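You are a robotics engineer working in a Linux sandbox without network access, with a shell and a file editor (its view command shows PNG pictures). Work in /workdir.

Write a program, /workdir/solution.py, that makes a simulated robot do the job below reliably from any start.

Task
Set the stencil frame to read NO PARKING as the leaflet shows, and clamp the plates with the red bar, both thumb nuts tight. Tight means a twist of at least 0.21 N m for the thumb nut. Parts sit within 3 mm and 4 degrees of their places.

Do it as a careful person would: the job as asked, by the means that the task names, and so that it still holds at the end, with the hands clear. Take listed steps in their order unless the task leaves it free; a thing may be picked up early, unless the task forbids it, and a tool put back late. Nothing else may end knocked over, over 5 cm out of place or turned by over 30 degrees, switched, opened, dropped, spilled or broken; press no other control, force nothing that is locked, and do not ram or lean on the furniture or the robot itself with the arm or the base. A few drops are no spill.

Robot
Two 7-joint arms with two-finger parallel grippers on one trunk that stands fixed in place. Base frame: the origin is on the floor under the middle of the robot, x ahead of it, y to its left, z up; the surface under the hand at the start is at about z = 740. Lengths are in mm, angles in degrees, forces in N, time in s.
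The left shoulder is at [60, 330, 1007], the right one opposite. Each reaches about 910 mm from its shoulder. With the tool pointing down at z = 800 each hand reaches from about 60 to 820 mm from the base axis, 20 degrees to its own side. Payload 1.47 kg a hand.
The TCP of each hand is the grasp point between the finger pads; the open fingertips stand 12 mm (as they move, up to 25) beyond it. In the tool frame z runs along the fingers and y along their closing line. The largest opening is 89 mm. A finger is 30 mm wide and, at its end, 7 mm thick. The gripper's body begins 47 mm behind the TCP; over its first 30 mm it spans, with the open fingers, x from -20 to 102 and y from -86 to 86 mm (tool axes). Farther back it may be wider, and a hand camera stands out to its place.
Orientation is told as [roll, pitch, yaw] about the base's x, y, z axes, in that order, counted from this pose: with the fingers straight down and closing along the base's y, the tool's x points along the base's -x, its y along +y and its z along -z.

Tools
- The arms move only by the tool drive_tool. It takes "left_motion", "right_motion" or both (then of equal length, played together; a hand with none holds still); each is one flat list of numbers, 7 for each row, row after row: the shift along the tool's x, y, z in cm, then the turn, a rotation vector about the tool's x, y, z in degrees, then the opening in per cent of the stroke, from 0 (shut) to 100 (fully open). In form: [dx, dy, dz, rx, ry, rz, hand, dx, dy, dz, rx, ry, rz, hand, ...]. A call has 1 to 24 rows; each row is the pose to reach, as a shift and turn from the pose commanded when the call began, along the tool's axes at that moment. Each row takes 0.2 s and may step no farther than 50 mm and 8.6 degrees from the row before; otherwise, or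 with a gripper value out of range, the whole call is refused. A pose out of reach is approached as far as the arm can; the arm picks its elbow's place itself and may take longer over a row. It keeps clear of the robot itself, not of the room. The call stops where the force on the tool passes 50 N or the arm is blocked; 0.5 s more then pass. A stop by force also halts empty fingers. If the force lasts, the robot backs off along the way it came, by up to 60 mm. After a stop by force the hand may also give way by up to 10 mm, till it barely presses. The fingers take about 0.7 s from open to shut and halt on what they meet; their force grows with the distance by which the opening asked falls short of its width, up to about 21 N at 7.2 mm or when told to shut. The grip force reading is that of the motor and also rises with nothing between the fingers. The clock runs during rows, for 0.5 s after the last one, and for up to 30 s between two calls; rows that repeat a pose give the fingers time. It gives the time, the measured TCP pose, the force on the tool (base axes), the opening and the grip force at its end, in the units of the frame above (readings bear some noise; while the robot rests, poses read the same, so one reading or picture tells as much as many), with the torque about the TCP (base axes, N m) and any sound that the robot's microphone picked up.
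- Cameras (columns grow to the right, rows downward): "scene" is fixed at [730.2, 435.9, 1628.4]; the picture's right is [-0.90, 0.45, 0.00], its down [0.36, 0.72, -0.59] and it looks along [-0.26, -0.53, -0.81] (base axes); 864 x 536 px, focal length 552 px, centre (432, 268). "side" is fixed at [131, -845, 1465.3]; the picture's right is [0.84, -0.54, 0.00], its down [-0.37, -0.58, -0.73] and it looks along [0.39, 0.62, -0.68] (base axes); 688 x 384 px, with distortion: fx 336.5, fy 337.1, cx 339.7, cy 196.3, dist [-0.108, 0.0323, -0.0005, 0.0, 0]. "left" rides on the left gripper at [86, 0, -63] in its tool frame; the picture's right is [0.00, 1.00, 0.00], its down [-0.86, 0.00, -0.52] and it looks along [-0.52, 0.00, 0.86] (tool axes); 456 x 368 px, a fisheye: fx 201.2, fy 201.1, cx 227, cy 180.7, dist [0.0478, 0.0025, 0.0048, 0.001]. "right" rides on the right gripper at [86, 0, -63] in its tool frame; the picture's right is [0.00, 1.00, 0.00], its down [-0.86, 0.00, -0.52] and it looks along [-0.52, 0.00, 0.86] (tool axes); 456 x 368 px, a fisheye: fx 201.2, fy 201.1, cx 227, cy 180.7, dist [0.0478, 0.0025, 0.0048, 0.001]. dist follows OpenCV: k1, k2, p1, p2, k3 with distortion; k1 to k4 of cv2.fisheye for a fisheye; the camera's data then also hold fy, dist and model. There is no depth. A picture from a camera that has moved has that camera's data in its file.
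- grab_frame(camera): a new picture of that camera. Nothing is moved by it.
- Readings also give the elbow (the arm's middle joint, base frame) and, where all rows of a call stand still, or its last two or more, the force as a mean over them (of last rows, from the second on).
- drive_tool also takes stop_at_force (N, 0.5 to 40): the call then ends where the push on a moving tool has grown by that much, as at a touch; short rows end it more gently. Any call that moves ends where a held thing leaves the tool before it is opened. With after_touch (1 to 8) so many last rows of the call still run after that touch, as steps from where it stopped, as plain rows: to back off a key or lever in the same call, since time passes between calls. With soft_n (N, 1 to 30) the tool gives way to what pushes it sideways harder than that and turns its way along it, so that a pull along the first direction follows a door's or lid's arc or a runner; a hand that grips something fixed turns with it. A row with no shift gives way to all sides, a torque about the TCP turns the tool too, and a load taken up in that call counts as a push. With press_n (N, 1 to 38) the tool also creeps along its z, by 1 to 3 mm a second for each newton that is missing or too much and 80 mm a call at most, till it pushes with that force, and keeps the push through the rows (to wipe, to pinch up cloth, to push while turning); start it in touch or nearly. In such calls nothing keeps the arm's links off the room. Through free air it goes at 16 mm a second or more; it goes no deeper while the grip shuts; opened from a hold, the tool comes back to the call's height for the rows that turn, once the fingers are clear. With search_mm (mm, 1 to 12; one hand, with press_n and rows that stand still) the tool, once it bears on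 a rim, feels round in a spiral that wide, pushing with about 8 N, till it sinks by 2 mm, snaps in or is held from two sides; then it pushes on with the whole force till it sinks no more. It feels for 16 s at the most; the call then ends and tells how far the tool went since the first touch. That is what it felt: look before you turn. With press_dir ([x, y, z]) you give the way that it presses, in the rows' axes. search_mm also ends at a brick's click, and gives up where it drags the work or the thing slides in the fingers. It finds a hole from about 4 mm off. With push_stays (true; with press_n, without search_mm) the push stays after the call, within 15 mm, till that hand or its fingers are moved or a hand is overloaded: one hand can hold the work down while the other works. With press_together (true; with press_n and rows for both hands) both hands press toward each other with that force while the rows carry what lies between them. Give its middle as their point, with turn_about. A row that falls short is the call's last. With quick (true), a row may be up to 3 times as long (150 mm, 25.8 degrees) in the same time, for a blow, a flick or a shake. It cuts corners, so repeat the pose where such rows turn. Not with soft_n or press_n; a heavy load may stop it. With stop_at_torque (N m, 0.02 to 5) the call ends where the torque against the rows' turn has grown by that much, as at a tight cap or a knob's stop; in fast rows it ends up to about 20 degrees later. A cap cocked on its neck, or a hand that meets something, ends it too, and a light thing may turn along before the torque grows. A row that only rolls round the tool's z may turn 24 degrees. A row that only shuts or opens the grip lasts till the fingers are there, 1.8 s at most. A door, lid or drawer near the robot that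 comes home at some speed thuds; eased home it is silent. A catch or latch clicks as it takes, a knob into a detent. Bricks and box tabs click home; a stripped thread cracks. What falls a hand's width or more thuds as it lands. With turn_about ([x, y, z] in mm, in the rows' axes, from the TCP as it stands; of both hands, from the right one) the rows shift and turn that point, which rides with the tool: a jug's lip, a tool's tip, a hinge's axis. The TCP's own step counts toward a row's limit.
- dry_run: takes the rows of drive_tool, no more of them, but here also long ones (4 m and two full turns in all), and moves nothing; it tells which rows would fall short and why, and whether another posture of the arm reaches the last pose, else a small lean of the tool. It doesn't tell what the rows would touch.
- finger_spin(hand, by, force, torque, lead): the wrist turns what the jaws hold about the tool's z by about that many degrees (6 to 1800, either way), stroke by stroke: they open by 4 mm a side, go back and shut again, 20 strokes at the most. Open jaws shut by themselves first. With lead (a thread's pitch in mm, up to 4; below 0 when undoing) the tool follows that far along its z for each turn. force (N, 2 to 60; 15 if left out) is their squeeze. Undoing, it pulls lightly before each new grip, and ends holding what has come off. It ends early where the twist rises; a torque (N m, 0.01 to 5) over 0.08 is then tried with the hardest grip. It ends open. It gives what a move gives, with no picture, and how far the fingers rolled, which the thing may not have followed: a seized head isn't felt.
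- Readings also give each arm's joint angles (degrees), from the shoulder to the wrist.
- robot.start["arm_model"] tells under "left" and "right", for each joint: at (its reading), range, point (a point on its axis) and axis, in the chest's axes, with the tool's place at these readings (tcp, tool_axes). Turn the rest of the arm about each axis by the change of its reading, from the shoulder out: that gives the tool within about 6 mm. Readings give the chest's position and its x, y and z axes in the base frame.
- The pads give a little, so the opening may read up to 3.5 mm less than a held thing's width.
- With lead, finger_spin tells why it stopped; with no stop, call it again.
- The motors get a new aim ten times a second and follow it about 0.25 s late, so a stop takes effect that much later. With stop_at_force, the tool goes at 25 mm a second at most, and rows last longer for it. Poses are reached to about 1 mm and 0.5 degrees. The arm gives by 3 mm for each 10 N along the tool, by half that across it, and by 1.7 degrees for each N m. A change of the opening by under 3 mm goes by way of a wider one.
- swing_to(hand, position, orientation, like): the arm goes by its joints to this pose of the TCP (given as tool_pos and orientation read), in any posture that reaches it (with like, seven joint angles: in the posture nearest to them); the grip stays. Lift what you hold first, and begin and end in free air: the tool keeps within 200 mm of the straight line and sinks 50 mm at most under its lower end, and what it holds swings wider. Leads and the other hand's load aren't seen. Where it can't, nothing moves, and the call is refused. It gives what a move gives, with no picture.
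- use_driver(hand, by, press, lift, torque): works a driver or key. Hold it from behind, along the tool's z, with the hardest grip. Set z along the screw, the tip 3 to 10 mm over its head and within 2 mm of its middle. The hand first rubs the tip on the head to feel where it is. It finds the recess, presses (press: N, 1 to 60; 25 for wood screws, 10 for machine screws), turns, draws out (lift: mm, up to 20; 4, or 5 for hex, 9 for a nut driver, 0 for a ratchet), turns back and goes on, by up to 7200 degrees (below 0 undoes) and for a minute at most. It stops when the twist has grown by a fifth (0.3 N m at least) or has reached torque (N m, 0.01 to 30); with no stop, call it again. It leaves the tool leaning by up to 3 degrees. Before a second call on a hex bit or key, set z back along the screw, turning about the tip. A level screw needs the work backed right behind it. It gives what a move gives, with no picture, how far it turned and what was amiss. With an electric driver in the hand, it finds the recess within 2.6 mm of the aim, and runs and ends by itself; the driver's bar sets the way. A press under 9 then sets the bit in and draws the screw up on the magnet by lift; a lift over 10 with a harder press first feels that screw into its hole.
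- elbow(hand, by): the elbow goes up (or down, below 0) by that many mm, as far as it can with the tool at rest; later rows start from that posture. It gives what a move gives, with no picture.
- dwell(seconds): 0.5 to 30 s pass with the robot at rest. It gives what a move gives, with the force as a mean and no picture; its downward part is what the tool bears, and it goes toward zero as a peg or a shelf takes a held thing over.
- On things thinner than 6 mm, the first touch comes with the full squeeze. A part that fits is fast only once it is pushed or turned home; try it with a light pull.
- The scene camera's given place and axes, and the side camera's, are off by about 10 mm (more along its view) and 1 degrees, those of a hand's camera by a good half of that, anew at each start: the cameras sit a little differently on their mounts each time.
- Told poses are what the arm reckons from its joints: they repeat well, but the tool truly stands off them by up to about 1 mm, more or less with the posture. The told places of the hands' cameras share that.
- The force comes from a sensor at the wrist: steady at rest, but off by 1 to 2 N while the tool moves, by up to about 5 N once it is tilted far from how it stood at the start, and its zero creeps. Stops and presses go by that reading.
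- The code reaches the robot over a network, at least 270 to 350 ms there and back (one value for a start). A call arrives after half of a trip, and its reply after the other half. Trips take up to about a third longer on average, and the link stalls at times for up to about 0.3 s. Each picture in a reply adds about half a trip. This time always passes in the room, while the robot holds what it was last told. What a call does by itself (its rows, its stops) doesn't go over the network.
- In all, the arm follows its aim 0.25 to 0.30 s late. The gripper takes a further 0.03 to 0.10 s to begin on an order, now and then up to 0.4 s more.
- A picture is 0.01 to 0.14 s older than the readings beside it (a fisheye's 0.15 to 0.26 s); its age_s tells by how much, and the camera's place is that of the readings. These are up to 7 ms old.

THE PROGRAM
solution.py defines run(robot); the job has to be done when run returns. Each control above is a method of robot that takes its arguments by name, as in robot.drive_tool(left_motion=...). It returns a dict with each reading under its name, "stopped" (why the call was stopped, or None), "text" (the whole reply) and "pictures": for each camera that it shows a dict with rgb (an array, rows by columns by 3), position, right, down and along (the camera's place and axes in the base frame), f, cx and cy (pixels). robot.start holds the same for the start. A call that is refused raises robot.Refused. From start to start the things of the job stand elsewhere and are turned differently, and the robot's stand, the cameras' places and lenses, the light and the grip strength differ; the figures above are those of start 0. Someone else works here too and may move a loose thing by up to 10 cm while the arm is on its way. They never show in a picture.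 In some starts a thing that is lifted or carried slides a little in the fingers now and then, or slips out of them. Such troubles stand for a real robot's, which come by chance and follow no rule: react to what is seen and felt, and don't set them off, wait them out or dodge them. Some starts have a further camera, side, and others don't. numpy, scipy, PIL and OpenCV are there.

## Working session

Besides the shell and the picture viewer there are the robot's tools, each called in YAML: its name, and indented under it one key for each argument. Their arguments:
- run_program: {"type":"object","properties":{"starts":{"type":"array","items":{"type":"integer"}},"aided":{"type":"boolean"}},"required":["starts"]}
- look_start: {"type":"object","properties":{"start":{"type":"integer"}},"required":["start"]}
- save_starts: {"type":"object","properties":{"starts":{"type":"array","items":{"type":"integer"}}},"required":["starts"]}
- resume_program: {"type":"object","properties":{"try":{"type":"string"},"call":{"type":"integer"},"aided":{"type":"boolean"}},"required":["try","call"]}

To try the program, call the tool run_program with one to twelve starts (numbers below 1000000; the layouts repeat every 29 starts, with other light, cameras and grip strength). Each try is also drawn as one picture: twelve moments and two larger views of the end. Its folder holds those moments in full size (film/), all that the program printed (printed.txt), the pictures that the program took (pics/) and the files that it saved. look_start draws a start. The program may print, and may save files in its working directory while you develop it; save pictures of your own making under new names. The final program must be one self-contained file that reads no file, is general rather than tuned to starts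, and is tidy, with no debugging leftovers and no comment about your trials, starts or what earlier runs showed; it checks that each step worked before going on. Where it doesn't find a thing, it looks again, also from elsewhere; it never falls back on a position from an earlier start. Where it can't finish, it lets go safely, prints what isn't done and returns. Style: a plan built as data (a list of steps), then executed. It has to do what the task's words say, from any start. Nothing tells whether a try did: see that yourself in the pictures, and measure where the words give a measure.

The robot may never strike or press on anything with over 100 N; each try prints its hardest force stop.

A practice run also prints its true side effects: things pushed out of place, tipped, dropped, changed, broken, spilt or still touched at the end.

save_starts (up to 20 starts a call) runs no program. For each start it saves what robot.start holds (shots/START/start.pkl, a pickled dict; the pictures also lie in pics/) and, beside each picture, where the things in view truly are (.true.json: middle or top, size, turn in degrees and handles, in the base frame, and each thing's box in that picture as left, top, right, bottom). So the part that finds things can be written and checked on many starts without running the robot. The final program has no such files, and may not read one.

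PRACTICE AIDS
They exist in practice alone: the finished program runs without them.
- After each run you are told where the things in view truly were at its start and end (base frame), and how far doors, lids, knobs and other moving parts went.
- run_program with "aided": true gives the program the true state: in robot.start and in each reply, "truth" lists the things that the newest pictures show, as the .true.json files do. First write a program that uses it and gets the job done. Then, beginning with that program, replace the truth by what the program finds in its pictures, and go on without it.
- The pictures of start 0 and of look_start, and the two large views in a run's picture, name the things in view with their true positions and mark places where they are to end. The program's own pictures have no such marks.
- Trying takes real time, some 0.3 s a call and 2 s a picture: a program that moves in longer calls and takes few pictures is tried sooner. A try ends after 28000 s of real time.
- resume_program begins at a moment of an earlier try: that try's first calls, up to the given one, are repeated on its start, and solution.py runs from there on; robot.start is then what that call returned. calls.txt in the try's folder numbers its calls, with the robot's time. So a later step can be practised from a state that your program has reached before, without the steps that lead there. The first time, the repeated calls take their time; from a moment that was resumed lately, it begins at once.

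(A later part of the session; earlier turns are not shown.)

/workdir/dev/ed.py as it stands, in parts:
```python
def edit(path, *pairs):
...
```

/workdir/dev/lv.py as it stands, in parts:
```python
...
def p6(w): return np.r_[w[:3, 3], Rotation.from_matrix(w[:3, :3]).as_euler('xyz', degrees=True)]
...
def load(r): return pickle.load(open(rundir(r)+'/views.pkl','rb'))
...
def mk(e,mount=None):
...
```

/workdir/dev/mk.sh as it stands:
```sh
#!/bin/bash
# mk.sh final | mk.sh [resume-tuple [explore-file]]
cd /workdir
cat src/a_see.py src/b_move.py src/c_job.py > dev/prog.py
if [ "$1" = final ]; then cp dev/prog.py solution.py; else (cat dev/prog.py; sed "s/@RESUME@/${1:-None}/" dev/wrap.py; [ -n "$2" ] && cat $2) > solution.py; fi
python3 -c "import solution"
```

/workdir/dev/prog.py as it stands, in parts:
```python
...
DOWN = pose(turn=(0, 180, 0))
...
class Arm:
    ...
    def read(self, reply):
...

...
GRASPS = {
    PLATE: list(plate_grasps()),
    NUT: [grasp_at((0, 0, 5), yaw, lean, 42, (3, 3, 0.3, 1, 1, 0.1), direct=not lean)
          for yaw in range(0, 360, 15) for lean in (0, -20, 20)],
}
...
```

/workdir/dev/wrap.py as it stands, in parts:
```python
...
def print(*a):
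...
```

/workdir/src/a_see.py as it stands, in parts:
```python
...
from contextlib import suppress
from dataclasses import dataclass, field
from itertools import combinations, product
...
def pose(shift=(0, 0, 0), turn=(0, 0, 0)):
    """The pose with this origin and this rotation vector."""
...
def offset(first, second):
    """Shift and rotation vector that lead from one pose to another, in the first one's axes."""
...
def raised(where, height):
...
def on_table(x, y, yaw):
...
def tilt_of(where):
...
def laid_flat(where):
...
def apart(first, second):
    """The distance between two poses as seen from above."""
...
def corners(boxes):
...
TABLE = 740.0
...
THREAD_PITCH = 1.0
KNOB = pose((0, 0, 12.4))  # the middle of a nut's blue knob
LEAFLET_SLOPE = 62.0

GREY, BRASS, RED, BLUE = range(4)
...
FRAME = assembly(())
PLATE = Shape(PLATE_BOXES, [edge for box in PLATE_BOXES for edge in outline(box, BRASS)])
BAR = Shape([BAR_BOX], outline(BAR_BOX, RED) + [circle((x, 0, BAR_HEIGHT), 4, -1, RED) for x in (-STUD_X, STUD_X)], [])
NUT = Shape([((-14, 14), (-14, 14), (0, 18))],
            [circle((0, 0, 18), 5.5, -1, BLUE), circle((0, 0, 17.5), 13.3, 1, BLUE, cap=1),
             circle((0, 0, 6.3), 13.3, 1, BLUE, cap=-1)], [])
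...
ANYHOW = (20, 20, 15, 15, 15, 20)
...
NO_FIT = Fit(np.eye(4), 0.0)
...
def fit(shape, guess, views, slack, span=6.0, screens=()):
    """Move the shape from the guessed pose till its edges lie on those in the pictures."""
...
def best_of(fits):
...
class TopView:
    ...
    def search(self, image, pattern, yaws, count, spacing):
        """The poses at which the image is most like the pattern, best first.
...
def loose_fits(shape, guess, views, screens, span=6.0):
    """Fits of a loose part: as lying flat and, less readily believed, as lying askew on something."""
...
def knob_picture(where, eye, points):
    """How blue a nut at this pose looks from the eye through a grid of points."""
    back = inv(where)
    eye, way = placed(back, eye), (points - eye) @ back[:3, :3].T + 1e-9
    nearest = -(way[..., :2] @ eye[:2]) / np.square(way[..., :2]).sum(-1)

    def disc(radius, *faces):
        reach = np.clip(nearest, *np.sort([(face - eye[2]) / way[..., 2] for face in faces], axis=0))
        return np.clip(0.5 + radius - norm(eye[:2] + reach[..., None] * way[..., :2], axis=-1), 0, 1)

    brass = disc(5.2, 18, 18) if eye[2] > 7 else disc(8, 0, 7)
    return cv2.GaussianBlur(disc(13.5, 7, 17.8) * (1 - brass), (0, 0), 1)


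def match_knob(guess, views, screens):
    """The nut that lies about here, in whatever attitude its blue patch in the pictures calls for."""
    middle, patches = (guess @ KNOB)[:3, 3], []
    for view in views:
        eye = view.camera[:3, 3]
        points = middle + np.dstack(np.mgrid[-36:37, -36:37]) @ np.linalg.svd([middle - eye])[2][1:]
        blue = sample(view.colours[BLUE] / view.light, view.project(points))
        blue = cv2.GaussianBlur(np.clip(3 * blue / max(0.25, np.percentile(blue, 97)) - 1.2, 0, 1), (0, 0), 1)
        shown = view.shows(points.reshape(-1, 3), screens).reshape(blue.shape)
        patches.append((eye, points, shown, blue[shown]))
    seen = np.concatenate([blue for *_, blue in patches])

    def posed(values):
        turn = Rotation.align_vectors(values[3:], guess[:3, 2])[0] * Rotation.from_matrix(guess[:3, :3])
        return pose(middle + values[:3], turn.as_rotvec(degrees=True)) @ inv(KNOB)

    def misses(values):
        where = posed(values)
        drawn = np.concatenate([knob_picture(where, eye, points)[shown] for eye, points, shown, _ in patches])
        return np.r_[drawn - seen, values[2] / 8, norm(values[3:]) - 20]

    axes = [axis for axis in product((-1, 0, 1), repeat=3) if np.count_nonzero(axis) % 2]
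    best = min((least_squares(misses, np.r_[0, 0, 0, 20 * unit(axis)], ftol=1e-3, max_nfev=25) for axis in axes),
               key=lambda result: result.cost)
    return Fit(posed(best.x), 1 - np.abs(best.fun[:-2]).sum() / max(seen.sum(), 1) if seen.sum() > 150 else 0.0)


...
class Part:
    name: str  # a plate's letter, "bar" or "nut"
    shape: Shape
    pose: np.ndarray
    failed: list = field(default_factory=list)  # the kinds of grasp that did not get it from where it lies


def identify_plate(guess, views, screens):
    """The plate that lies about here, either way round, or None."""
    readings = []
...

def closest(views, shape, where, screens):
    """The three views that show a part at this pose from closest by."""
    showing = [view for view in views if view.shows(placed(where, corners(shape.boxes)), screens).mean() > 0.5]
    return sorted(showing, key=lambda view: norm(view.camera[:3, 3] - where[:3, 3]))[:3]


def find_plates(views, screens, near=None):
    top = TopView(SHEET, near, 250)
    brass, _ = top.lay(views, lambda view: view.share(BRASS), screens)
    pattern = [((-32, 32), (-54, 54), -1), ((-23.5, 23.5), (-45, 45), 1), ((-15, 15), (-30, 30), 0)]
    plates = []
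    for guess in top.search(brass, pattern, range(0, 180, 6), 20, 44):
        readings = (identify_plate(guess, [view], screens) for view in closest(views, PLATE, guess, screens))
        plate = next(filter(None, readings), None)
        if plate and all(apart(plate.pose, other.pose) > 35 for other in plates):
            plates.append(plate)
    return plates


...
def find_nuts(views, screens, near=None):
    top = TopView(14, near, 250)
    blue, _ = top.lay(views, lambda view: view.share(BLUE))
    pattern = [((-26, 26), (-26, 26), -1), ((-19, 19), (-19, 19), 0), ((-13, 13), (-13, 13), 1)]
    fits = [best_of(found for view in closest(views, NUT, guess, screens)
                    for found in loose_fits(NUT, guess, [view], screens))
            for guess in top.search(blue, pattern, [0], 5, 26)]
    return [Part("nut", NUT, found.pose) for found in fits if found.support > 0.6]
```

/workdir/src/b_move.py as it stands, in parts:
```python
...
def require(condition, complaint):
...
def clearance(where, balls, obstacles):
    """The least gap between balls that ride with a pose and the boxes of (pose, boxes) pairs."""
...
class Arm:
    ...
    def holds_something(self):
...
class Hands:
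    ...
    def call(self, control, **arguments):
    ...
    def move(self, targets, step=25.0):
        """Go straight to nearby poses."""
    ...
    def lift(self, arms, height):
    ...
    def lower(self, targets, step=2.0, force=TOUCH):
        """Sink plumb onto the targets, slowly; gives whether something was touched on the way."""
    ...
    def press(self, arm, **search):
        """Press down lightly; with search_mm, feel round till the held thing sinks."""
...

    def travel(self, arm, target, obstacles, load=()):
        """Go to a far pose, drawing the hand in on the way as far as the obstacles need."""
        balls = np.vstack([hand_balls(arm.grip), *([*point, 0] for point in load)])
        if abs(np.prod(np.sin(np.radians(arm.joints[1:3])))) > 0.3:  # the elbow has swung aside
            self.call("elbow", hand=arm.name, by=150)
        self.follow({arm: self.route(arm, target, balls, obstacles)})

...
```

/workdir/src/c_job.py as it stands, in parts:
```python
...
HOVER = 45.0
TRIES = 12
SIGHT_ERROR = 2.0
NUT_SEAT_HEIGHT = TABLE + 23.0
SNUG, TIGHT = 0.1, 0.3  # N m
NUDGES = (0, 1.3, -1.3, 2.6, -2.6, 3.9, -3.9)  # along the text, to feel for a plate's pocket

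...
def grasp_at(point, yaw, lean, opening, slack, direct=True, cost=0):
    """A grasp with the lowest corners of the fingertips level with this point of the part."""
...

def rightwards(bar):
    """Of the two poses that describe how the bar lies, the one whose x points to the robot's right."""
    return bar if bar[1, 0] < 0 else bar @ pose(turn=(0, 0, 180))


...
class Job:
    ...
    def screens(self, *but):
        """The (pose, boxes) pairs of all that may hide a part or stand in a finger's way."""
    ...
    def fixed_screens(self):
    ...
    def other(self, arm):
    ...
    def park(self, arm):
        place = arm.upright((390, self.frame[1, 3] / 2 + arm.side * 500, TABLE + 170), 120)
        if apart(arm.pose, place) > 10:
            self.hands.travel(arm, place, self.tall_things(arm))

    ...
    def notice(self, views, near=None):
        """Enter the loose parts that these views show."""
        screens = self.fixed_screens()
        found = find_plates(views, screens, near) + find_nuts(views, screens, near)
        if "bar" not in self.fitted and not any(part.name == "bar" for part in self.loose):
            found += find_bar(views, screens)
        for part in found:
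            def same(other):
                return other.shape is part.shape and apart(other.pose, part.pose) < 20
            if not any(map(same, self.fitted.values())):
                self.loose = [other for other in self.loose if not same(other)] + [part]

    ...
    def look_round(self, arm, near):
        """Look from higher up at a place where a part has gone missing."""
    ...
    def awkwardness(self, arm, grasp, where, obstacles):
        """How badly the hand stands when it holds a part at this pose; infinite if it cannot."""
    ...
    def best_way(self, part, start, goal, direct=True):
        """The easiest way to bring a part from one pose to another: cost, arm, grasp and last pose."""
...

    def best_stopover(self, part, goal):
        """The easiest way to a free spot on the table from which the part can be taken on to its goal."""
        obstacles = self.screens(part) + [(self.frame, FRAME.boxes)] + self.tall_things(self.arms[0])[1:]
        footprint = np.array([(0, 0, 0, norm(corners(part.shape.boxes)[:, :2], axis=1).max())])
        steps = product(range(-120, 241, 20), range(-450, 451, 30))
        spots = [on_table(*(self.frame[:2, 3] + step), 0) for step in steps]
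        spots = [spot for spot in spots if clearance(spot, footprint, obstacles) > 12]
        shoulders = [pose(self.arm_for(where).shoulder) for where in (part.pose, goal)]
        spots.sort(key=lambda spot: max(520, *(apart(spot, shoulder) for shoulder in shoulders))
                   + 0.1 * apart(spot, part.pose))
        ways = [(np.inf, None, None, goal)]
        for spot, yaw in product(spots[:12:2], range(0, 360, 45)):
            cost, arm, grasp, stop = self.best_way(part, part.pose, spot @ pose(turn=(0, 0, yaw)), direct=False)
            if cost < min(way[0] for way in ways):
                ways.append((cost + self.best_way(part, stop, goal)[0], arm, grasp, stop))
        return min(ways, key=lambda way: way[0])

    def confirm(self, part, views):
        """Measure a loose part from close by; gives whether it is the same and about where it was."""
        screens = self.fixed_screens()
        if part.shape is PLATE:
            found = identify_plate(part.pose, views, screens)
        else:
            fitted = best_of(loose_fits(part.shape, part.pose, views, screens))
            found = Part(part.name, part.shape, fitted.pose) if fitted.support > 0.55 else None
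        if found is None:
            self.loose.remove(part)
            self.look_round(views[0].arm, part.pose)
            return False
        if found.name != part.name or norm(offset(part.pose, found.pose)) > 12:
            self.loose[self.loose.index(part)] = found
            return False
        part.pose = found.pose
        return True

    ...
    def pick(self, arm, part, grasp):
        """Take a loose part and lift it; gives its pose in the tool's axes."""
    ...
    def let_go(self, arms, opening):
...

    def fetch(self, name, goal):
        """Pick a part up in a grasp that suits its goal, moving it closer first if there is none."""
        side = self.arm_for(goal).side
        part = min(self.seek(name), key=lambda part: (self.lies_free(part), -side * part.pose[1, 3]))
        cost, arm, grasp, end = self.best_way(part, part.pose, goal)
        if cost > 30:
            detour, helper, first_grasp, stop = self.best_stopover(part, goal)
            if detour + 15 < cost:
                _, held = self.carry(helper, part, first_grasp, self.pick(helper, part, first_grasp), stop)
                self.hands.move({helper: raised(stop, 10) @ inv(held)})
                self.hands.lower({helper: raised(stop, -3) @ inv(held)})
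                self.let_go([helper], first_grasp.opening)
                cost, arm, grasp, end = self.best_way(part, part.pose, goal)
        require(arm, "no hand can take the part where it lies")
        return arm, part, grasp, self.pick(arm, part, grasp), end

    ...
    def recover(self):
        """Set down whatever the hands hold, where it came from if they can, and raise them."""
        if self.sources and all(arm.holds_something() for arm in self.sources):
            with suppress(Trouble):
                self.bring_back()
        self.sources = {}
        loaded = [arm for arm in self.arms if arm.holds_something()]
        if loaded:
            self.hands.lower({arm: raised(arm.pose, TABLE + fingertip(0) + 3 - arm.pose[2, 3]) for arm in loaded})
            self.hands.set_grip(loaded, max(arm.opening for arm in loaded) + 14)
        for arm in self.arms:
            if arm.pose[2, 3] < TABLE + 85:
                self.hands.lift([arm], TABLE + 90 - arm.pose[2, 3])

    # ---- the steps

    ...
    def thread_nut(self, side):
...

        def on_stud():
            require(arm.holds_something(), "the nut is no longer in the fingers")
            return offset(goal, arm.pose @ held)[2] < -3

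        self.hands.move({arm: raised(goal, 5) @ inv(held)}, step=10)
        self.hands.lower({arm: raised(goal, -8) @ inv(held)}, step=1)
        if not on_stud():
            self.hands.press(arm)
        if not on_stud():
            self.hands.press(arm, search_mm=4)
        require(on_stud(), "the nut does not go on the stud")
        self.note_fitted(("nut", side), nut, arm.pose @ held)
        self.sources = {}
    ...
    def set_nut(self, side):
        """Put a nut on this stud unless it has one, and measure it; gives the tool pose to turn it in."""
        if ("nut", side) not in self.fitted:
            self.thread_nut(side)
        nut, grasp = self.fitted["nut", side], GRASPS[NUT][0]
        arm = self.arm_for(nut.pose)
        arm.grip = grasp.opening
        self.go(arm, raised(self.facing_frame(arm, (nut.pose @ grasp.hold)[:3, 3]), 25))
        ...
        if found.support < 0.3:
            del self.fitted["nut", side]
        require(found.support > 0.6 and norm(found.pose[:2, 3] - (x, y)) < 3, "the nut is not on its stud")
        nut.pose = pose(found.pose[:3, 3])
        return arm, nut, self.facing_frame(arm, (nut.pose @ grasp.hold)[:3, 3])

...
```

```bash
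cd /workdir && sed -i 's/disc(13.5, 7, 17.8)/disc(14, 6.6, 18.2)/; s/disc(5.2, 18, 18) if eye\[2\] > 7 else disc(8, 0, 7)/disc(5.4, 18, 18) if eye[2] > 7 else disc(8, 0, 7)/' src/a_see.py && dev/mk.sh && cd dev && (python3 t51.py > t51.out &) ; cd /workdir/dev; cat > t52.py <<'E'
from lv import *
rows=[]
def go(name,v,guess,fitted):
    f=match_knob(guess,[v],[]); h=inv(v.tool)@f.pose
    g=pose((fitted@KNOB)[:3,3]); g[:3,:3]=(v.tool@DOWN)[:3,:3]; g=g@inv(KNOB)
    e=best_of(fit(NUT,g@KNOB@pose(turn=(0,a,0))@inv(KNOB),[v],(3,1,3,1,15,0.1),3) for a in (0,-15,15)); he=inv(v.tool)@e.pose
    print(name,f'{f.support:.2f} tilt',np.degrees(h[:2,2]).round(),(h@KNOB)[:3,3].round(1),f'| edge {e.support:.2f}',np.degrees(he[0,2]).round(),(he@KNOB)[:3,3].round(1),'| old',(inv(v.tool)@fitted@KNOB)[:3,3].round(1), f'{fit(NUT,fitted,[v],GRASPS[NUT][0].slack,3).support:.2f}')
for r,i in (('038_start29026',57),('038_start29026',51),('038_start381920',59)):
    e=dict(load(r)[i],opening=28); v=mk(e); g=v.tool@inv(GRASPS[NUT][0].hold); go(r,v,g,best_of(fit(NUT,g,[v],GRASPS[NUT][0].slack,s) for s in (3,6,12)).pose)
for d in sorted(glob.glob('/workdir/runs/0[23][17]_*')):
    r=d.split('/')[-1]
    try: L=pickle.load(open(d+'/views.pkl','rb'))
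    except Exception: continue
    for e in L:
        fs=[f for f in e['fits'] if f[0]=='NUT']
        if e['who']=='carry' and fs: f=max(fs,key=lambda f:f[3]); go(r,mk(e),f[1],f[2])
E
python3 t52.py; cat t51.out
```

```text
038_start29026 0.76 tilt [ 5. -1.] [-7.2  0.4 21.3] | edge 0.98 2.0 [-1.5 -0.1 15.3] | old [-3.9  0.  17.3] 0.92
038_start29026 0.88 tilt [4. 0.] [-5.   0.3 23.9] | edge 1.00 1.0 [-1.2  0.4 20. ] | old [ 1.3  0.4 17.8] 1.00
038_start381920 0.81 tilt [ 0. -5.] [-3.1  0.3 21.4] | edge 0.97 1.0 [ 1.  -0.4 16.5] | old [ 0.  -0.4 17.5] 0.98
027_start111 0.92 tilt [-4.  4.] [ 0.1 -0.4 17.3] | edge 0.98 0.0 [ 0.6 -0.4 16.3] | old [-0.2 -0.3 17. ] 0.98
027_start111 0.89 tilt [2. 0.] [-5.   0.7 23.4] | edge 0.98 2.0 [-2.5  0.6 20.1] | old [-0.   0.7 17.6] 0.95
027_start63 0.75 tilt [6. 1.] [-4.9 -0.1 22. ] | edge 0.95 2.0 [ 0.7 -0.3 16.2] | old [-0.3 -0.3 17. ] 0.97
027_start63 0.77 tilt [ 4. -5.] [-5.4  0.6 23.1] | edge 1.00 3.0 [-1.8 -0.1 18.8] | old [-0.4 -0.2 17.5] 0.95
027_start7001 0.87 tilt [ 3. -3.] [-2.3  0.5 19.3] | edge 0.95 0.0 [ 2.1  0.3 15.1] | old [-0.1  0.3 16.9] 0.92
027_start7001 0.89 tilt [ 3. -3.] [-4.4  0.7 22.5] | edge 0.95 0.0 [ 0.1  0.2 17.6] | old [-0.3  0.2 18. ] 0.94
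027_start7006 0.78 tilt [ 4. -1.] [-5.6  0.2 23.1] | edge 0.95 2.0 [ 0.1  0.1 16.9] | old [-0.5  0.1 17.5] 0.95
027_start7006 0.82 tilt [ 2. -2.] [-3.4  1.  21.7] | edge 0.93 1.0 [ 0.3  0.5 17.2] | old [-0.4  0.5 17.9] 0.97
027_start7023 0.73 tilt [11. 11.] [-9.1  0.2 28. ] | edge 0.95 2.0 [-0.4 -0.4 17.1] | old [-0.9 -0.3 17.5] 0.97
027_start7023 0.77 tilt [ 4. 12.] [-3.1 -1.  19.2] | edge 0.98 1.0 [-0.2 -0.6 15.3] | old [-0.7 -0.6 15.8] 0.98
027_start7041 0.86 tilt [2. 1.] [-3.7  0.1 21.1] | edge 0.97 1.0 [-0.7  0.4 17.5] | old [-0.8  0.4 17.6] 0.97
027_start7041 0.90 tilt [1. 1.] [-2.2  0.2 19.7] | edge 1.00 0.0 [ 0.7  0.3 16.3] | old [-0.1  0.3 17. ] 1.00
027_start7078 0.78 tilt [8. 1.] [-5.2 -0.4 22.1] | edge 0.97 1.0 [-0.2  0.2 16.5] | old [-0.7  0.2 17.1] 0.98
027_start7078 0.88 tilt [ 3. -2.] [-4.6  0.2 21.7] | edge 0.98 2.0 [-1.2  0.2 18. ] | old [-0.9  0.2 17.8] 0.98
027_start7096 0.84 tilt [2. 0.] [-4.7  0.7 21.5] | edge 0.98 1.0 [-1.2  0.5 17.2] | old [-1.4  0.5 17.4] 0.98
027_start7096 0.88 tilt [ 1. -1.] [-5.3  0.3 21.4] | edge 0.93 2.0 [-2.9  0.  18.5] | old [-2.2  0.1 18. ] 0.93
027_start7099 0.84 tilt [ 0. -2.] [-2.1  0.9 21.3] | edge 1.00 -0.0 [ 1.4  0.6 16.9] | old [ 0.2  0.6 18. ] 0.98
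027_start7099 0.87 tilt [ 1. -1.] [-1.8  0.7 19.7] | edge 0.97 1.0 [ 0.5  0.5 16.8] | old [-0.2  0.5 17.4] 0.97
027_start7114 0.82 tilt [2. 2.] [-5.4  0.6 22.9] | edge 0.97 1.0 [-0.4  0.4 16.9] | old [-0.7  0.5 17.3] 0.97
027_start7114 0.90 tilt [ 1. -1.] [-4.1  0.2 20.9] | edge 0.98 1.0 [-1.1  0.  17.5] | old [-1.2 -0.  17.5] 0.98
031_start1160 0.69 tilt [-0. 21.] [-6.   0.9 23.1] | edge 0.98 1.0 [-0.4  0.5 16.3] | old [-1.1  0.6 16.9] 0.98
031_start1160 0.80 tilt [ 2. -2.] [-4.  -0.4 21.3] | edge 0.97 1.0 [-0.6 -0.2 17.1] | old [-1.1 -0.3 17.5] 0.95
031_start1170 0.88 tilt [ 3. -1.] [-3.9  0.1 21. ] | edge 0.98 1.0 [-0.2  0.1 16.7] | old [-0.5  0.2 16.9] 0.98
031_start1170 0.86 tilt [ 3. -6.] [-4.   1.2 22.6] | edge 0.93 1.0 [ 0.3  0.3 18. ] | old [ 0.2  0.3 18.2] 0.92
031_start1174 0.85 tilt [2. 1.] [-3.7  0.7 21. ] | edge 0.98 1.0 [-0.1  0.2 16.7] | old [-1.   0.3 17.6] 0.98
031_start1174 0.85 tilt [ 2. -2.] [-4.2  0.6 22.8] | edge 0.97 0.0 [ 0.1  0.  18.1] | old [-0.3  0.  18.4] 0.94
031_start1178 0.77 tilt [ 8. 19.] [-5.4  1.  24. ] | edge 0.95 2.0 [-0.9  0.4 17.5] | old [-1.2  0.4 17.9] 0.95
031_start1178 0.78 tilt [ 3. -2.] [-5.6 -0.1 22.2] | edge 0.98 2.0 [-0.9 -0.1 16.8] | old [-1.1 -0.1 17.1] 0.98
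031_start1179 0.88 tilt [ 1. -5.] [-3.7  0.6 21.2] | edge 0.97 1.0 [-0.8  0.3 17.8] | old [-1.1  0.3 18.1] 0.97
031_start1179 0.87 tilt [ 1. -2.] [-5.2  1.2 20.5] | edge 0.95 1.0 [-2.1  0.8 17. ] | old [-1.8  0.7 16.9] 0.93
031_start1181 0.84 tilt [4. 1.] [-3.2  0.8 21.4] | edge 0.97 1.0 [ 0.6  0.6 16.9] | old [-0.3  0.6 17.8] 1.00
031_start1181 0.82 tilt [ 2. -2.] [-4.3  0.8 21.9] | edge 0.98 1.0 [-0.7  0.2 17.7] | old [-0.7  0.2 17.7] 0.98
031_start1182 0.86 tilt [5. 1.] [-3.6 -0.4 21. ] | edge 0.98 2.0 [-0.   0.  17.1] | old [-0.1 -0.  17.2] 1.00
031_start1182 0.83 tilt [ 9. -0.] [-9.5  0.7 26.4] | edge 0.90 5.0 [-5.5  0.5 22.3] | old [ 0.8  0.5 17.3] 0.82
031_start1185 0.84 tilt [5. 1.] [-5.   0.9 22. ] | edge 0.98 0.0 [ 0.7  0.6 16.1] | old [-1.2  0.7 17.7] 0.98
031_start1185 0.79 tilt [ 4. -1.] [-6.2  0.2 24. ] | edge 0.97 1.0 [-0.4 -0.2 17.7] | old [-0.6 -0.2 17.9] 0.97
031_start1186 0.88 tilt [ 5. -1.] [-4.7  0.6 21.7] | edge 0.98 2.0 [-1.2  0.4 17.8] | old [-1.   0.4 17.7] 0.98
031_start1186 0.70 tilt [ 3. 22.] [-5.5  0.7 25.5] | edge 0.97 1.0 [ 1.   0.4 17.4] | old [ 0.3  0.4 17.9] 0.97
031_start1187 0.80 tilt [ 2. -4.] [-4.4  0.7 21.3] | edge 0.97 1.0 [-1.   0.5 17.6] | old [-1.1  0.5 17.7] 0.97
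031_start1187 0.75 tilt [ 5. -2.] [-7.   0.2 23.1] | edge 0.95 1.0 [-1.3 -0.1 16.6] | old [-1.7 -0.1 17. ] 0.95
031_start1188 0.74 tilt [5. 0.] [-6.3  0.2 23.4] | edge 0.97 1.0 [ 0.5  0.3 16.1] | old [-0.5  0.2 16.9] 0.97
031_start1188 0.73 tilt [ 9. 22.] [-4.8  1.2 22.9] | edge 0.95 1.0 [-0.5  0.2 16.5] | old [-0.9  0.2 16.9] 0.97
031_start32 0.78 tilt [ 6. 28.] [-4.   1.6 21.1] | edge 0.92 2.0 [-1.2  0.5 16.8] | old [-2.   0.5 17.4] 0.93
031_start32 0.81 tilt [ 7. -2.] [-7.5  1.6 24.6] | edge 0.93 4.0 [-3.8  0.9 19.9] | old [-0.8  0.9 17.5] 0.84
032_start1185 [8] 0.88 tilt 173 [ 0.11 -0.06 -0.99] [ 0.67 -0.56  2.23] 6.6s
032_start1185 [7] 0.89 tilt 178 [-0.    0.03 -1.  ] [1.15 0.43 4.03] 3.1s
032_start1185 [7, 8] 0.86 tilt 177 [ 0.05 -0.   -1.  ] [ 0.62 -0.18  1.94] 12.8s
032_start1185 [9] 0.80 tilt 176 [ 0.06 -0.04 -1.  ] [ 2.71 -1.4   7.85] 6.1s
032_start1185 [10] 0.00 tilt 125 [-0.58 -0.58 -0.58] [-0.85 -3.1   5.36] 0.2s
032_start1185 [15] 0.82 tilt 178 [-0.02 -0.03 -1.  ] [ 0.92  0.44 -0.76] 3.9s
032_start1185 [14] 0.70 tilt 167 [ 0.1   0.2  -0.98] [1.61 0.11 2.97] 6.3s
032_start1185 [14, 15] 0.73 tilt 174 [ 0.02  0.1  -0.99] [ 0.6  -0.45  1.12] 8.7s
032_start1185 [16] 0.78 tilt 178 [-0.01  0.03 -1.  ] [ 0.13 -1.15  3.93] 3.3s
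038_start381920 [56] 0.91 tilt 84 [-0.79 -0.6   0.11] [-1.63  0.47  0.37] 5.2s
038_start381920 [57] 0.91 tilt 84 [-0.79 -0.61  0.11] [-0.46  0.71  3.15] 5.7s
038_start381920 [56, 57] 0.91 tilt 86 [-0.79 -0.61  0.08] [-1.5   0.35  0.36] 8.1s
038_start29026 [58] 0.96 tilt 58 [-0.85  0.03  0.53] [ 4.61 -1.08 -6.81] 6.3s
038_start29026 [63] 0.00 tilt 125 [-0.58 -0.58 -0.58] [ -1.01  -1.72 -13.64] 0.2s
038_start29026 [64] 0.85 tilt 108 [ 0.95 -0.06 -0.31] [ 2.68 -1.03 -2.57] 7.9s
038_start29026 [65] 0.88 tilt 107 [ 0.94 -0.16 -0.3 ] [  3.58  11.4  -13.14] 7.4s
038_start29026 [58, 64] 0.87 tilt 112 [ 0.92 -0.11 -0.37] [ 1.73 -0.43 -1.43] 13.2s
038_start29026 [56] 0.94 tilt 2 [ 0.   -0.04  1.  ] [0.81 1.93 1.21] 5.9s
```

```bash
cd /workdir/dev; cat > t53.py <<'E'
from lv import *
import re
L=load('038_start29026'); v=mk(L[56]); print(p6(v.tool), p6(mk(L[57]).tool))
for f in loose_fits(NUT,on_table(*v.tool[:2,3],0),[v],[]): print(f.support,p6(f.pose))
for d in sorted(glob.glob('/workdir/runs/0[123][0167]_*')):
    try: T=open(d+'/log.txt').read().split('\n')
    except Exception: continue
    out=[]
    for i,l in enumerate(T):
        if re.search('thread_nut>(lower|press|spin|move>follow)',l):
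            k=re.search(r'thread_nut>(\w+)',l)[1]; z=float(re.search(r'\[.*?, .*?, (.*?)\]',l)[1]); F=re.search(r'F\[.*?, .*?, (.*?)\]',l)[1]
            if k=='move': z0=z-5; out.append('|')
            else: out.append(f'{k[0]}{z-z0:.1f}({F})'+(' '+T[i+1][8:90] if k=='press' and 'TEXT' in T[i+1] else ''))
    if d[14:17] in('020','027','031','016'): print(d[14:],*out)
E
python3 t53.py
```

```text
[ 269.13 -245.9   814.9  -179.79    0.33   59.99] [ 394.94 -389.19  830.68 -179.8     0.38    4.98]
0.953125 [ 268.37 -244.3   740.      0.     -0.     -0.  ]
016_start18 | l-1.6(0.3) p-3.7(1.3) s-7.3(0.1) | l-1.4(0.9) p-2.1(6.9) p-8.1(1.0) the right tool went since the first touch: [-1.1, -0.2, -5.8] s-9.4(1.0)
016_start23 | l-2.1(0.6) p-7.8(8.6) s-9.5(0.1) | l-1.1(0.9) p-6.9(7.5) s-8.1(0.6)
016_start27 | l-2.5(-0.4) p-7.6(8.3) s-9.4(-0.3) | l-5.7(0.5) s-6.8(0.0)
016_start290 | l-7.7(-0.8) s-9.1(-0.5) | l-7.9(0.3) s-10.2(0.3)
016_start292 | l-1.3(0.1) p-7.3(7.3) s-8.4(0.0) | l-0.4(0.5) p-1.2(7.0) p-6.9(2.2) the right tool went since the first touch: [-1.6, -0.5, -0.3] s-8.9(0.3)
016_start299 | l-8.3(0.1) s-8.7(0.2) | l-2.7(1.2) s-3.5(1.0)
016_start300 | l0.2(0.2) p-0.3(8.0) p-6.6(0.3) the left tool went since the first touch: [-1.7, 0.3, -6.1] s-9.2(-0.2) | l-0.2(0.0) p-5.8(7.8) s-7.5(0.0)
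016_start304 | l-8.4(-1.0) s-9.2(0.5) | l0.1(0.0) p-4.7(-1.3) s-4.8(-0.2)
016_start311 | l-2.5(0.4) p-7.9(0.7) s-8.8(0.9) | l-5.0(-0.1) s-6.9(-0.1)
016_start314 | l-2.7(0.1) p-8.5(6.2) s-9.8(0.0) | l2.3(0.5) p1.8(7.5) p-5.2(0.5) the left tool went since the first touch: [-5.0, 1.4, -7.1] s-6.8(0.0)
016_start318 | l-7.3(-0.6) s-7.7(0.1) | l-7.8(0.2) s-8.5(0.5)
016_start5 | l-3.0(-0.4) p-9.4(1.7) s-10.0(-0.5) | l-4.9(-0.9) s-6.4(0.0)
020_start581 | l-8.4(0.1) s-9.4(0.1) | l-1.0(0.0) p-7.0(6.8) s-9.6(-0.1)
020_start583 | l-2.3(0.2) p-7.1(-0.1) s-9.6(0.2) | l-2.3(0.2) p-8.6(8.2) s-9.6(0.4)
020_start584
020_start586 | l0.8(0.1) p-5.4(7.1) s-8.4(-0.2) | l-1.7(0.5) p-3.5(1.8) s-7.2(0.3)
020_start587 | l-1.6(0.7) p-7.2(6.9) s-8.9(0.5) | l-8.5(-0.1) s-10.2(-0.1)
020_start588 | l-6.2(-0.9) s-7.8(-0.8) | l0.4(-0.3) p-5.2(7.8) s-6.7(-0.8)
020_start591 | l-8.9(-0.1) s-10.8(-0.4) | l-2.9(0.1) s-4.3(-0.1)
020_start592 | l-2.2(0.0) p-7.5(8.2) s-8.9(0.3) | l-2.3(0.4) p-8.7(6.0) s-10.4(0.0)
020_start593 | l-0.5(0.2) p-1.5(6.9) p-7.3(0.3) the left tool went since the first touch: [-1.5, -0.1, -5.7] s-9.0(-0.7) | l-2.9(0.0) p-9.0(6.1) s-10.3(0.4)
020_start595 | l-7.4(-0.2) s-8.6(-0.3) | l-8.5(0.5) s-9.2(-0.1)
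020_start596 | l0.4(0.0) p-5.4(2.2) s-8.2(0.0) | l-7.1(0.5) s-8.9(0.4)
020_start597 | l-2.0(-0.1) p-7.4(6.7) s-9.0(0.0) | l-0.6(0.3) p-1.0(8.5) p-7.7(0.9) the right tool went since the first touch: [-4.5, 1.2, -7.1] s-9.4(-0.1)
027_start111 | l-8.3(-1.3) s-10.2(-0.2) | l4.6(0.8) p4.0(8.3) p-3.5(0.7) the left tool went since the first touch: [-5.4, 0.8, -7.5] s-5.0(0.4)
027_start32
027_start584
027_start63 | l-2.7(-0.1) p-7.8(-0.6) s-8.6(-0.4) | l-5.8(0.2) s-6.9(-0.4)
027_start7001 | l-0.1(0.4) p-0.8(7.6) p-8.0(1.5) the left tool went since the first touch: [-4.3, 0.5, -7.3] s-10.2(-0.2) | l-7.2(-0.2) s-7.8(-0.1)
027_start7006 | l-1.0(-0.1) p-6.6(7.7) s-7.9(0.2) | l-2.0(0.4) p-5.6(-0.2) s-7.1(0.5)
027_start7023 | l-1.2(0.7) p-7.3(7.4) s-8.8(0.5) | l-0.8(0.7) p-5.7(0.8) s-5.1(0.7)
027_start7041 | l-2.6(-0.8) p-3.1(6.8) s-10.3(-0.6) | l-1.8(-0.7) p-7.6(6.6) s-8.4(-0.7)
027_start7078 | l-3.0(0.4) s-3.7(0.1) | l-2.5(0.5) p-8.8(-1.6) s-9.9(0.4)
027_start7096 | l-2.4(0.4) p-6.4(-0.3) s-7.1(0.0) | l-2.1(-0.1) p-2.8(6.8) p-9.5(6.7) the right tool went since the first touch: [-3.0, -1.4, -0.9] s-11.1(-0.2)
027_start7099 | l-0.9(-0.1) p-7.1(10.8) s-9.0(-0.7) | l-3.0(0.3) s-5.0(0.0)
027_start7114 | l-3.4(0.4) s-4.2(0.1) | l-1.4(-0.1) p-7.1(5.9) s-7.8(-0.4)
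031_start1160 | l-3.3(0.8) s-3.2(0.1) | l-2.5(-0.4) p-8.3(6.1) s-9.5(-0.4)
031_start1170 | l-1.3(-0.4) p-6.9(7.2) s-8.3(-0.9) | l-6.3(0.3) s-7.1(0.1)
031_start1174 | l-1.0(-0.1) p-2.2(3.7) p-8.0(0.0) the left tool went since the first touch: [-0.4, -0.1, -0.3] s-9.0(-0.3) | l-0.3(-0.7) p-5.6(6.6) s-6.8(-0.4)
031_start1178 | l-2.0(-0.2) p-5.8(-0.8) s-7.4(-0.2) | l-2.2(0.3) p-7.6(6.9) s-8.6(0.2)
031_start1179 | l-2.1(0.8) p-2.6(8.7) p-9.2(10.1) the left tool went since the first touch: [-2.3, -0.4, -0.8] s-10.6(0.4) | l-2.9(-0.5) p-3.4(7.7) s-7.0(-0.3)
031_start1181 | l-2.7(0.0) p-6.2(-0.4) s-6.6(-0.1) | l-6.3(-1.3) s-7.4(-0.6)
031_start1182 | l-2.1(0.0) p-7.6(8.7) s-9.9(0.4) | l3.8(0.3) p3.7(9.4) p-4.0(0.3) the right tool went since the first touch: [1.3, 0.1, -7.4] s-5.8(0.0)
031_start1185 | l-6.5(0.1) s-7.0(-0.4) | l-7.8(-0.6) s-9.2(-0.2)
031_start1186 | l-1.8(-0.3) p-7.5(7.9) s-9.1(-0.2) | l-2.9(0.0) p-8.6(7.9) s-9.1(0.0)
031_start1187 | l-0.8(0.1) p-4.4(-0.1) s-4.9(0.0) | l-3.3(0.0) p-9.2(6.5) s-10.5(-0.1)
031_start1188 | l-0.3(-0.1) p-6.6(12.3) s-6.9(-0.8) | l-2.3(1.0) p-8.3(-1.4) s-9.0(1.2)
031_start32 | l-0.6(0.4) p-0.7(7.0) p-7.6(0.5) the left tool went since the first touch: [-4.1, 1.1, -7.3] s-9.5(0.1) | l-8.2(-0.7) s-9.4(-0.3)
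```

```bash
cd /workdir/dev && cat ed.py && cat t14.py && python3 - <<'E'
from ed import edit
import os; os.chdir('/workdir')
edit('src/a_see.py',
'''    seen = np.concatenate([blue for *_, blue in patches])
''','''    seen = np.concatenate([blue for *_, blue in patches])
    if seen.sum() < 150:
        return NO_FIT
''',
''' / max(seen.sum(), 1) if seen.sum() > 150 else 0.0)''',''' / seen.sum())''',
'''that did not get it from where it lies
''','''that did not get it from where it lies

    def is_toppled_nut(self):
        return self.shape is NUT and tilt_of(self.pose) > TOPPLED
''',
'''KNOB = pose((0, 0, 12.4))  # the middle of a nut's blue knob
''','''KNOB = pose((0, 0, 12.4))  # the middle of a nut's blue knob
TOPPLED = 22.0  # a nut that is tilted less than this settles upright
''',
'''def closest(views''','''def identify_nut(guess, views, screens):
    """The nut that stands or lies about here, or None."""
    upright = best_of(loose_fits(NUT, guess, views, screens))
    toppled = match_knob(guess, views, screens) if upright.support < 0.7 else NO_FIT
    found = toppled if toppled.support > 0.65 and tilt_of(toppled.pose) > TOPPLED else upright
    return Part("nut", NUT, found.pose) if found.support > 0.6 else None


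def identify_bar(guess, views, screens):
    found = best_of(loose_fits(BAR, guess, views, screens))
    return Part("bar", BAR, found.pose) if found.support > 0.55 else None


IDENTIFY = {PLATE: identify_plate, NUT: identify_nut, BAR: identify_bar}


def closest(views''',
'''    fits = [best_of(found for view in closest(views, NUT, guess, screens)
                    for found in loose_fits(NUT, guess, [view], screens))
            for guess in top.search(blue, pattern, [0], 5, 26)]
    return [Part("nut", NUT, found.pose) for found in fits if found.support > 0.6]
''','''    return parts_at(top.search(blue, pattern, [0], 5, 26), NUT, 20, views, screens)
''',
'''    plates = []
    for guess in top.search(brass, pattern, range(0, 180, 6), 20, 44):
        readings = (identify_plate(guess, [view], screens) for view in closest(views, PLATE, guess, screens))
        plate = next(filter(None, readings), None)
        if plate and all(apart(plate.pose, other.pose) > 35 for other in plates):
            plates.append(plate)
    return plates
''','''    return parts_at(top.search(brass, pattern, range(0, 180, 6), 20, 44), PLATE, 35, views, screens)
''',
'''def find_plates(''','''def parts_at(guesses, shape, spacing, views, screens):
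    """The parts of this shape that are found about these poses, each of them once."""
    parts = []
    for guess in guesses:
        readings = (IDENTIFY[shape](guess, [view], screens) for view in closest(views, shape, guess, screens))
        part = next(filter(None, readings), None)
        if part and all(apart(part.pose, other.pose) > spacing for other in parts):
            parts.append(part)
    return parts


def find_plates(''')
edit('src/b_move.py','''            self.call("elbow", hand=arm.name, by=150)
''','''            self.raise_elbow(arm)
''','''    def travel(self''','''    def raise_elbow(self, arm):
        self.call("elbow", hand=arm.name, by=150)

    def travel(self''')
edit('src/c_job.py',
'''        screens = self.fixed_screens()
        if part.shape is PLATE:
            found = identify_plate(part.pose, views, screens)
        else:
            fitted = best_of(loose_fits(part.shape, part.pose, views, screens))
            found = Part(part.name, part.shape, fitted.pose) if fitted.support > 0.55 else None
''','''        found = IDENTIFY[part.shape](part.pose, views, self.fixed_screens())
''',
'''def rightwards(bar):''','''def righting_grasps(where):
    """Leaning grasps of a toppled nut at this pose, each with the attitude that the opposite lean gives it."""
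    tilt, knob = tilt_of(where), (where @ KNOB)[:3, 3]
    heading = np.degrees(np.arctan2(where[1, 2], where[0, 2]))
    depth = np.interp(tilt, (0, 60, 120, 180), (8, 10, 10, 3))
    for yaw, sense, lean in product([heading] if tilt < 160 else range(0, 360, 30), (1, -1), RIGHTING_LEANS):
        level = pose(knob, (0, 0, yaw))
        grasp = grasp_at((-5 * np.sign(lean), 0, -depth), 0, lean, 42, ANYHOW)
        hold = inv(where) @ level @ pose(turn=(0, 0, 90 - 90 * sense)) @ grasp.hold
        turn = abs(lean - np.clip(lean - sense * tilt, RIGHTING_LEANS[0], RIGHTING_LEANS[-1]))
        attitude = pose(turn=(0, -turn, 0)) @ inv(level) @ where
        yield replace(grasp, hold=hold, cost=grasp.cost + tilt - turn, kind=(sense, lean // 30)), attitude


def rightwards(bar):''',
'''NUDGES = (''','''RIGHTING_LEANS = range(-35, 56, 10)
NUDGES = (''',
'''    def best_stopover(self, part, goal):
        """The easiest way to a free spot on the table from which the part can be taken on to its goal."""
''','''    def free_spots(self, part, goal):
        """A few free spots on the table that are handy for a part on its way to a goal."""
''',
'''                   + 0.1 * apart(spot, part.pose))
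        ways = [(np.inf, None, None, goal)]
        for spot, yaw in product(spots[:12:2], range(0, 360, 45)):
            cost, arm, grasp, stop = self.best_way(part, part.pose, spot @ pose(turn=(0, 0, yaw)), direct=False)
''','''                   + 0.1 * apart(spot, part.pose))
        return [spot @ pose(turn=(0, 0, yaw)) for spot, yaw in product(spots[:12:2], range(0, 360, 45))]

    def best_stopover(self, part, goal):
        """The easiest way to a free spot from which the part can be taken on to its goal."""
        ways = [(np.inf, None, None, goal)]
        for spot in self.free_spots(part, goal):
            cost, arm, grasp, stop = self.best_way(part, part.pose, spot, direct=False)
''',
'''        footprint = np.array([(0, 0, 0, norm(corners(part.shape.boxes)[:, :2], axis=1).max())])
''','''''',
'''clearance(spot, footprint, obstacles) > 12]''','''clearance(spot, np.zeros((1, 4)), obstacles) > SPOT_RADIUS]''',
'''SIGHT_ERROR = 2.0
''','''SIGHT_ERROR = 2.0
SPOT_RADIUS = 63.0
''',
'''    def confirm(self''','''    def best_righting(self, nut):
        """The easiest way to turn a toppled nut towards upright over a free spot."""
        obstacles = self.screens(nut) + [(self.frame, FRAME.boxes)]
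        spots = self.free_spots(nut, nut.pose)
        ways = [(np.inf, None, None, nut.pose)]
        for arm, (grasp, attitude) in product(self.arms, righting_grasps(nut.pose)):
            cost = self.awkwardness(arm, grasp, nut.pose, obstacles) + 40 * nut.failed.count(grasp.kind)
            if cost + grasp.cost < min(way[0] for way in ways):
                stops = [raised(spot, 30) @ attitude for spot in spots]
                ways += [(cost + self.awkwardness(arm, grasp, stop, obstacles), arm, grasp, stop) for stop in stops]
        return min(ways, key=lambda way: way[0])

    def confirm(self''',
'''    def fetch(self''','''    def stand_up(self, nut):
        """Take a toppled nut with the hand leaning one way, and set it down leaning the other."""
        _, arm, grasp, stop = self.best_righting(nut)
        require(arm, "no hand can take the nut where it lies")
        self.pick(arm, nut, grasp)
        self.go(arm, raised(stop, HOVER - 15) @ grasp.hold)
        self.hands.move({arm: stop @ grasp.hold}, step=10)
        self.hands.lower({arm: raised(stop, -25) @ grasp.hold})
        nut.pose = arm.pose @ inv(grasp.hold)
        self.let_go([arm], grasp.opening)
        require(not nut.is_toppled_nut(), "the nut has to be turned further")
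        nut.pose = laid_flat(nut.pose)

    def fetch(self''',
'''-side * part.pose[1, 3]))
''','''-side * part.pose[1, 3]))
        if part.is_toppled_nut():
            self.stand_up(part)
''',
'''                self.hands.lift([arm], TABLE + 90 - arm.pose[2, 3])
''','''                self.hands.lift([arm], TABLE + 90 - arm.pose[2, 3])
            self.hands.raise_elbow(arm)
''',
'''if apart(arm.pose, place) > 10:''','''if apart(arm.pose, place) > 25:''',
'''        def on_stud():
            require(arm.holds_something(), "the nut is no longer in the fingers")
            return offset(goal, arm.pose @ held)[2] < -3

        self.hands.move({arm: raised(goal, 5) @ inv(held)}, step=10)
        self.hands.lower({arm: raised(goal, -8) @ inv(held)}, step=1)
        if not on_stud():
            self.hands.press(arm)
        if not on_stud():
            self.hands.press(arm, search_mm=4)
        require(on_stud(), "the nut does not go on the stud")
''','''        def depth():
            require(arm.holds_something(), "the nut is no longer in the fingers")
            return -offset(goal, arm.pose @ held)[2]

        doubt = norm((held @ grasp.hold)[:3, 3])  # a nut that has slid aside may as well have slid up or down
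        self.hands.move({arm: raised(goal, 7 + doubt) @ inv(held)}, step=10)
        self.hands.lower({arm: raised(goal, -8 - doubt) @ inv(held)}, step=1)
        sunk = depth() + 4
        for search in ({}, {"search_mm": 6}):
            if depth() < min(sunk, 4.5 + doubt):
                self.hands.press(arm, **search)
        require(depth() > min(sunk, 3), "the nut does not go on the stud")
''',
'''            del self.fitted["nut", side]
''','''            del self.fitted["nut", side]
            self.look_round(arm, nut.pose)
''')
edit('src/a_see.py','from dataclasses import dataclass, field','from dataclasses import dataclass, field, replace')
E
cd /workdir && dev/mk.sh && echo ok
```

```text
def edit(path, *pairs):
    path='/workdir/'+path; s=open(path).read()
    for a,b in zip(pairs[::2],pairs[1::2]):
        if isinstance(a,tuple):
            i=s.index(a[0]); j=s.index(a[1],i+1) if a[1] else len(s); s=s[:i]+b+s[j:]
        else:
            assert s.count(a)==1,(s.count(a),a); s=s.replace(a,b)
    open(path,'w').write(s)
from lv import *
from truth import truth
from multiprocessing import Pool
def one(d):
    r=d.split('/')[-1]
    L=load(r); S=states(r); s=S[2]; V=[mk(e,s['mounts'][e['name']=='right']) for e in L if e['who']=='survey']
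    screens=[(s['leaflet'],LEAFLET.boxes),(s['frame'],FRAME.screens)]
    n=int(r.split('start')[1])%29; T=truth(n); out=[r]
    for k in (29,58,87,116):
        try: T+=[t for t in truth(n+k) if not any(u['name']==t['name'] and norm(np.subtract(u['centre'],t['centre']))<25 for u in T)]
        except Exception: pass
    P=find_plates(V,screens)+find_nuts(V,screens)+find_bar(V,screens)
    out.append(''.join(sorted(p.name[0] for p in P)))
    for p in P:
        t=min(T,key=lambda t: norm(p.pose[:2,3]-t['centre'][:2])); w=on_table(*t['centre'][:2],t['yaw']); o=offset(w,p.pose)
        if norm(o[:3])>4 or tilt_of(p.pose)>3: out.append(f"\n   {p.name}/{t['name']} {o[:3]} {tilt_of(p.pose):.0f}")
    return ' '.join(out)
if __name__=='__main__':
    for r in Pool(2).imap(one,sorted(glob.glob('/workdir/runs/'+(sys.argv[1] if sys.argv[1:] else '01[014]')+'*'))): print(r)
ok
```

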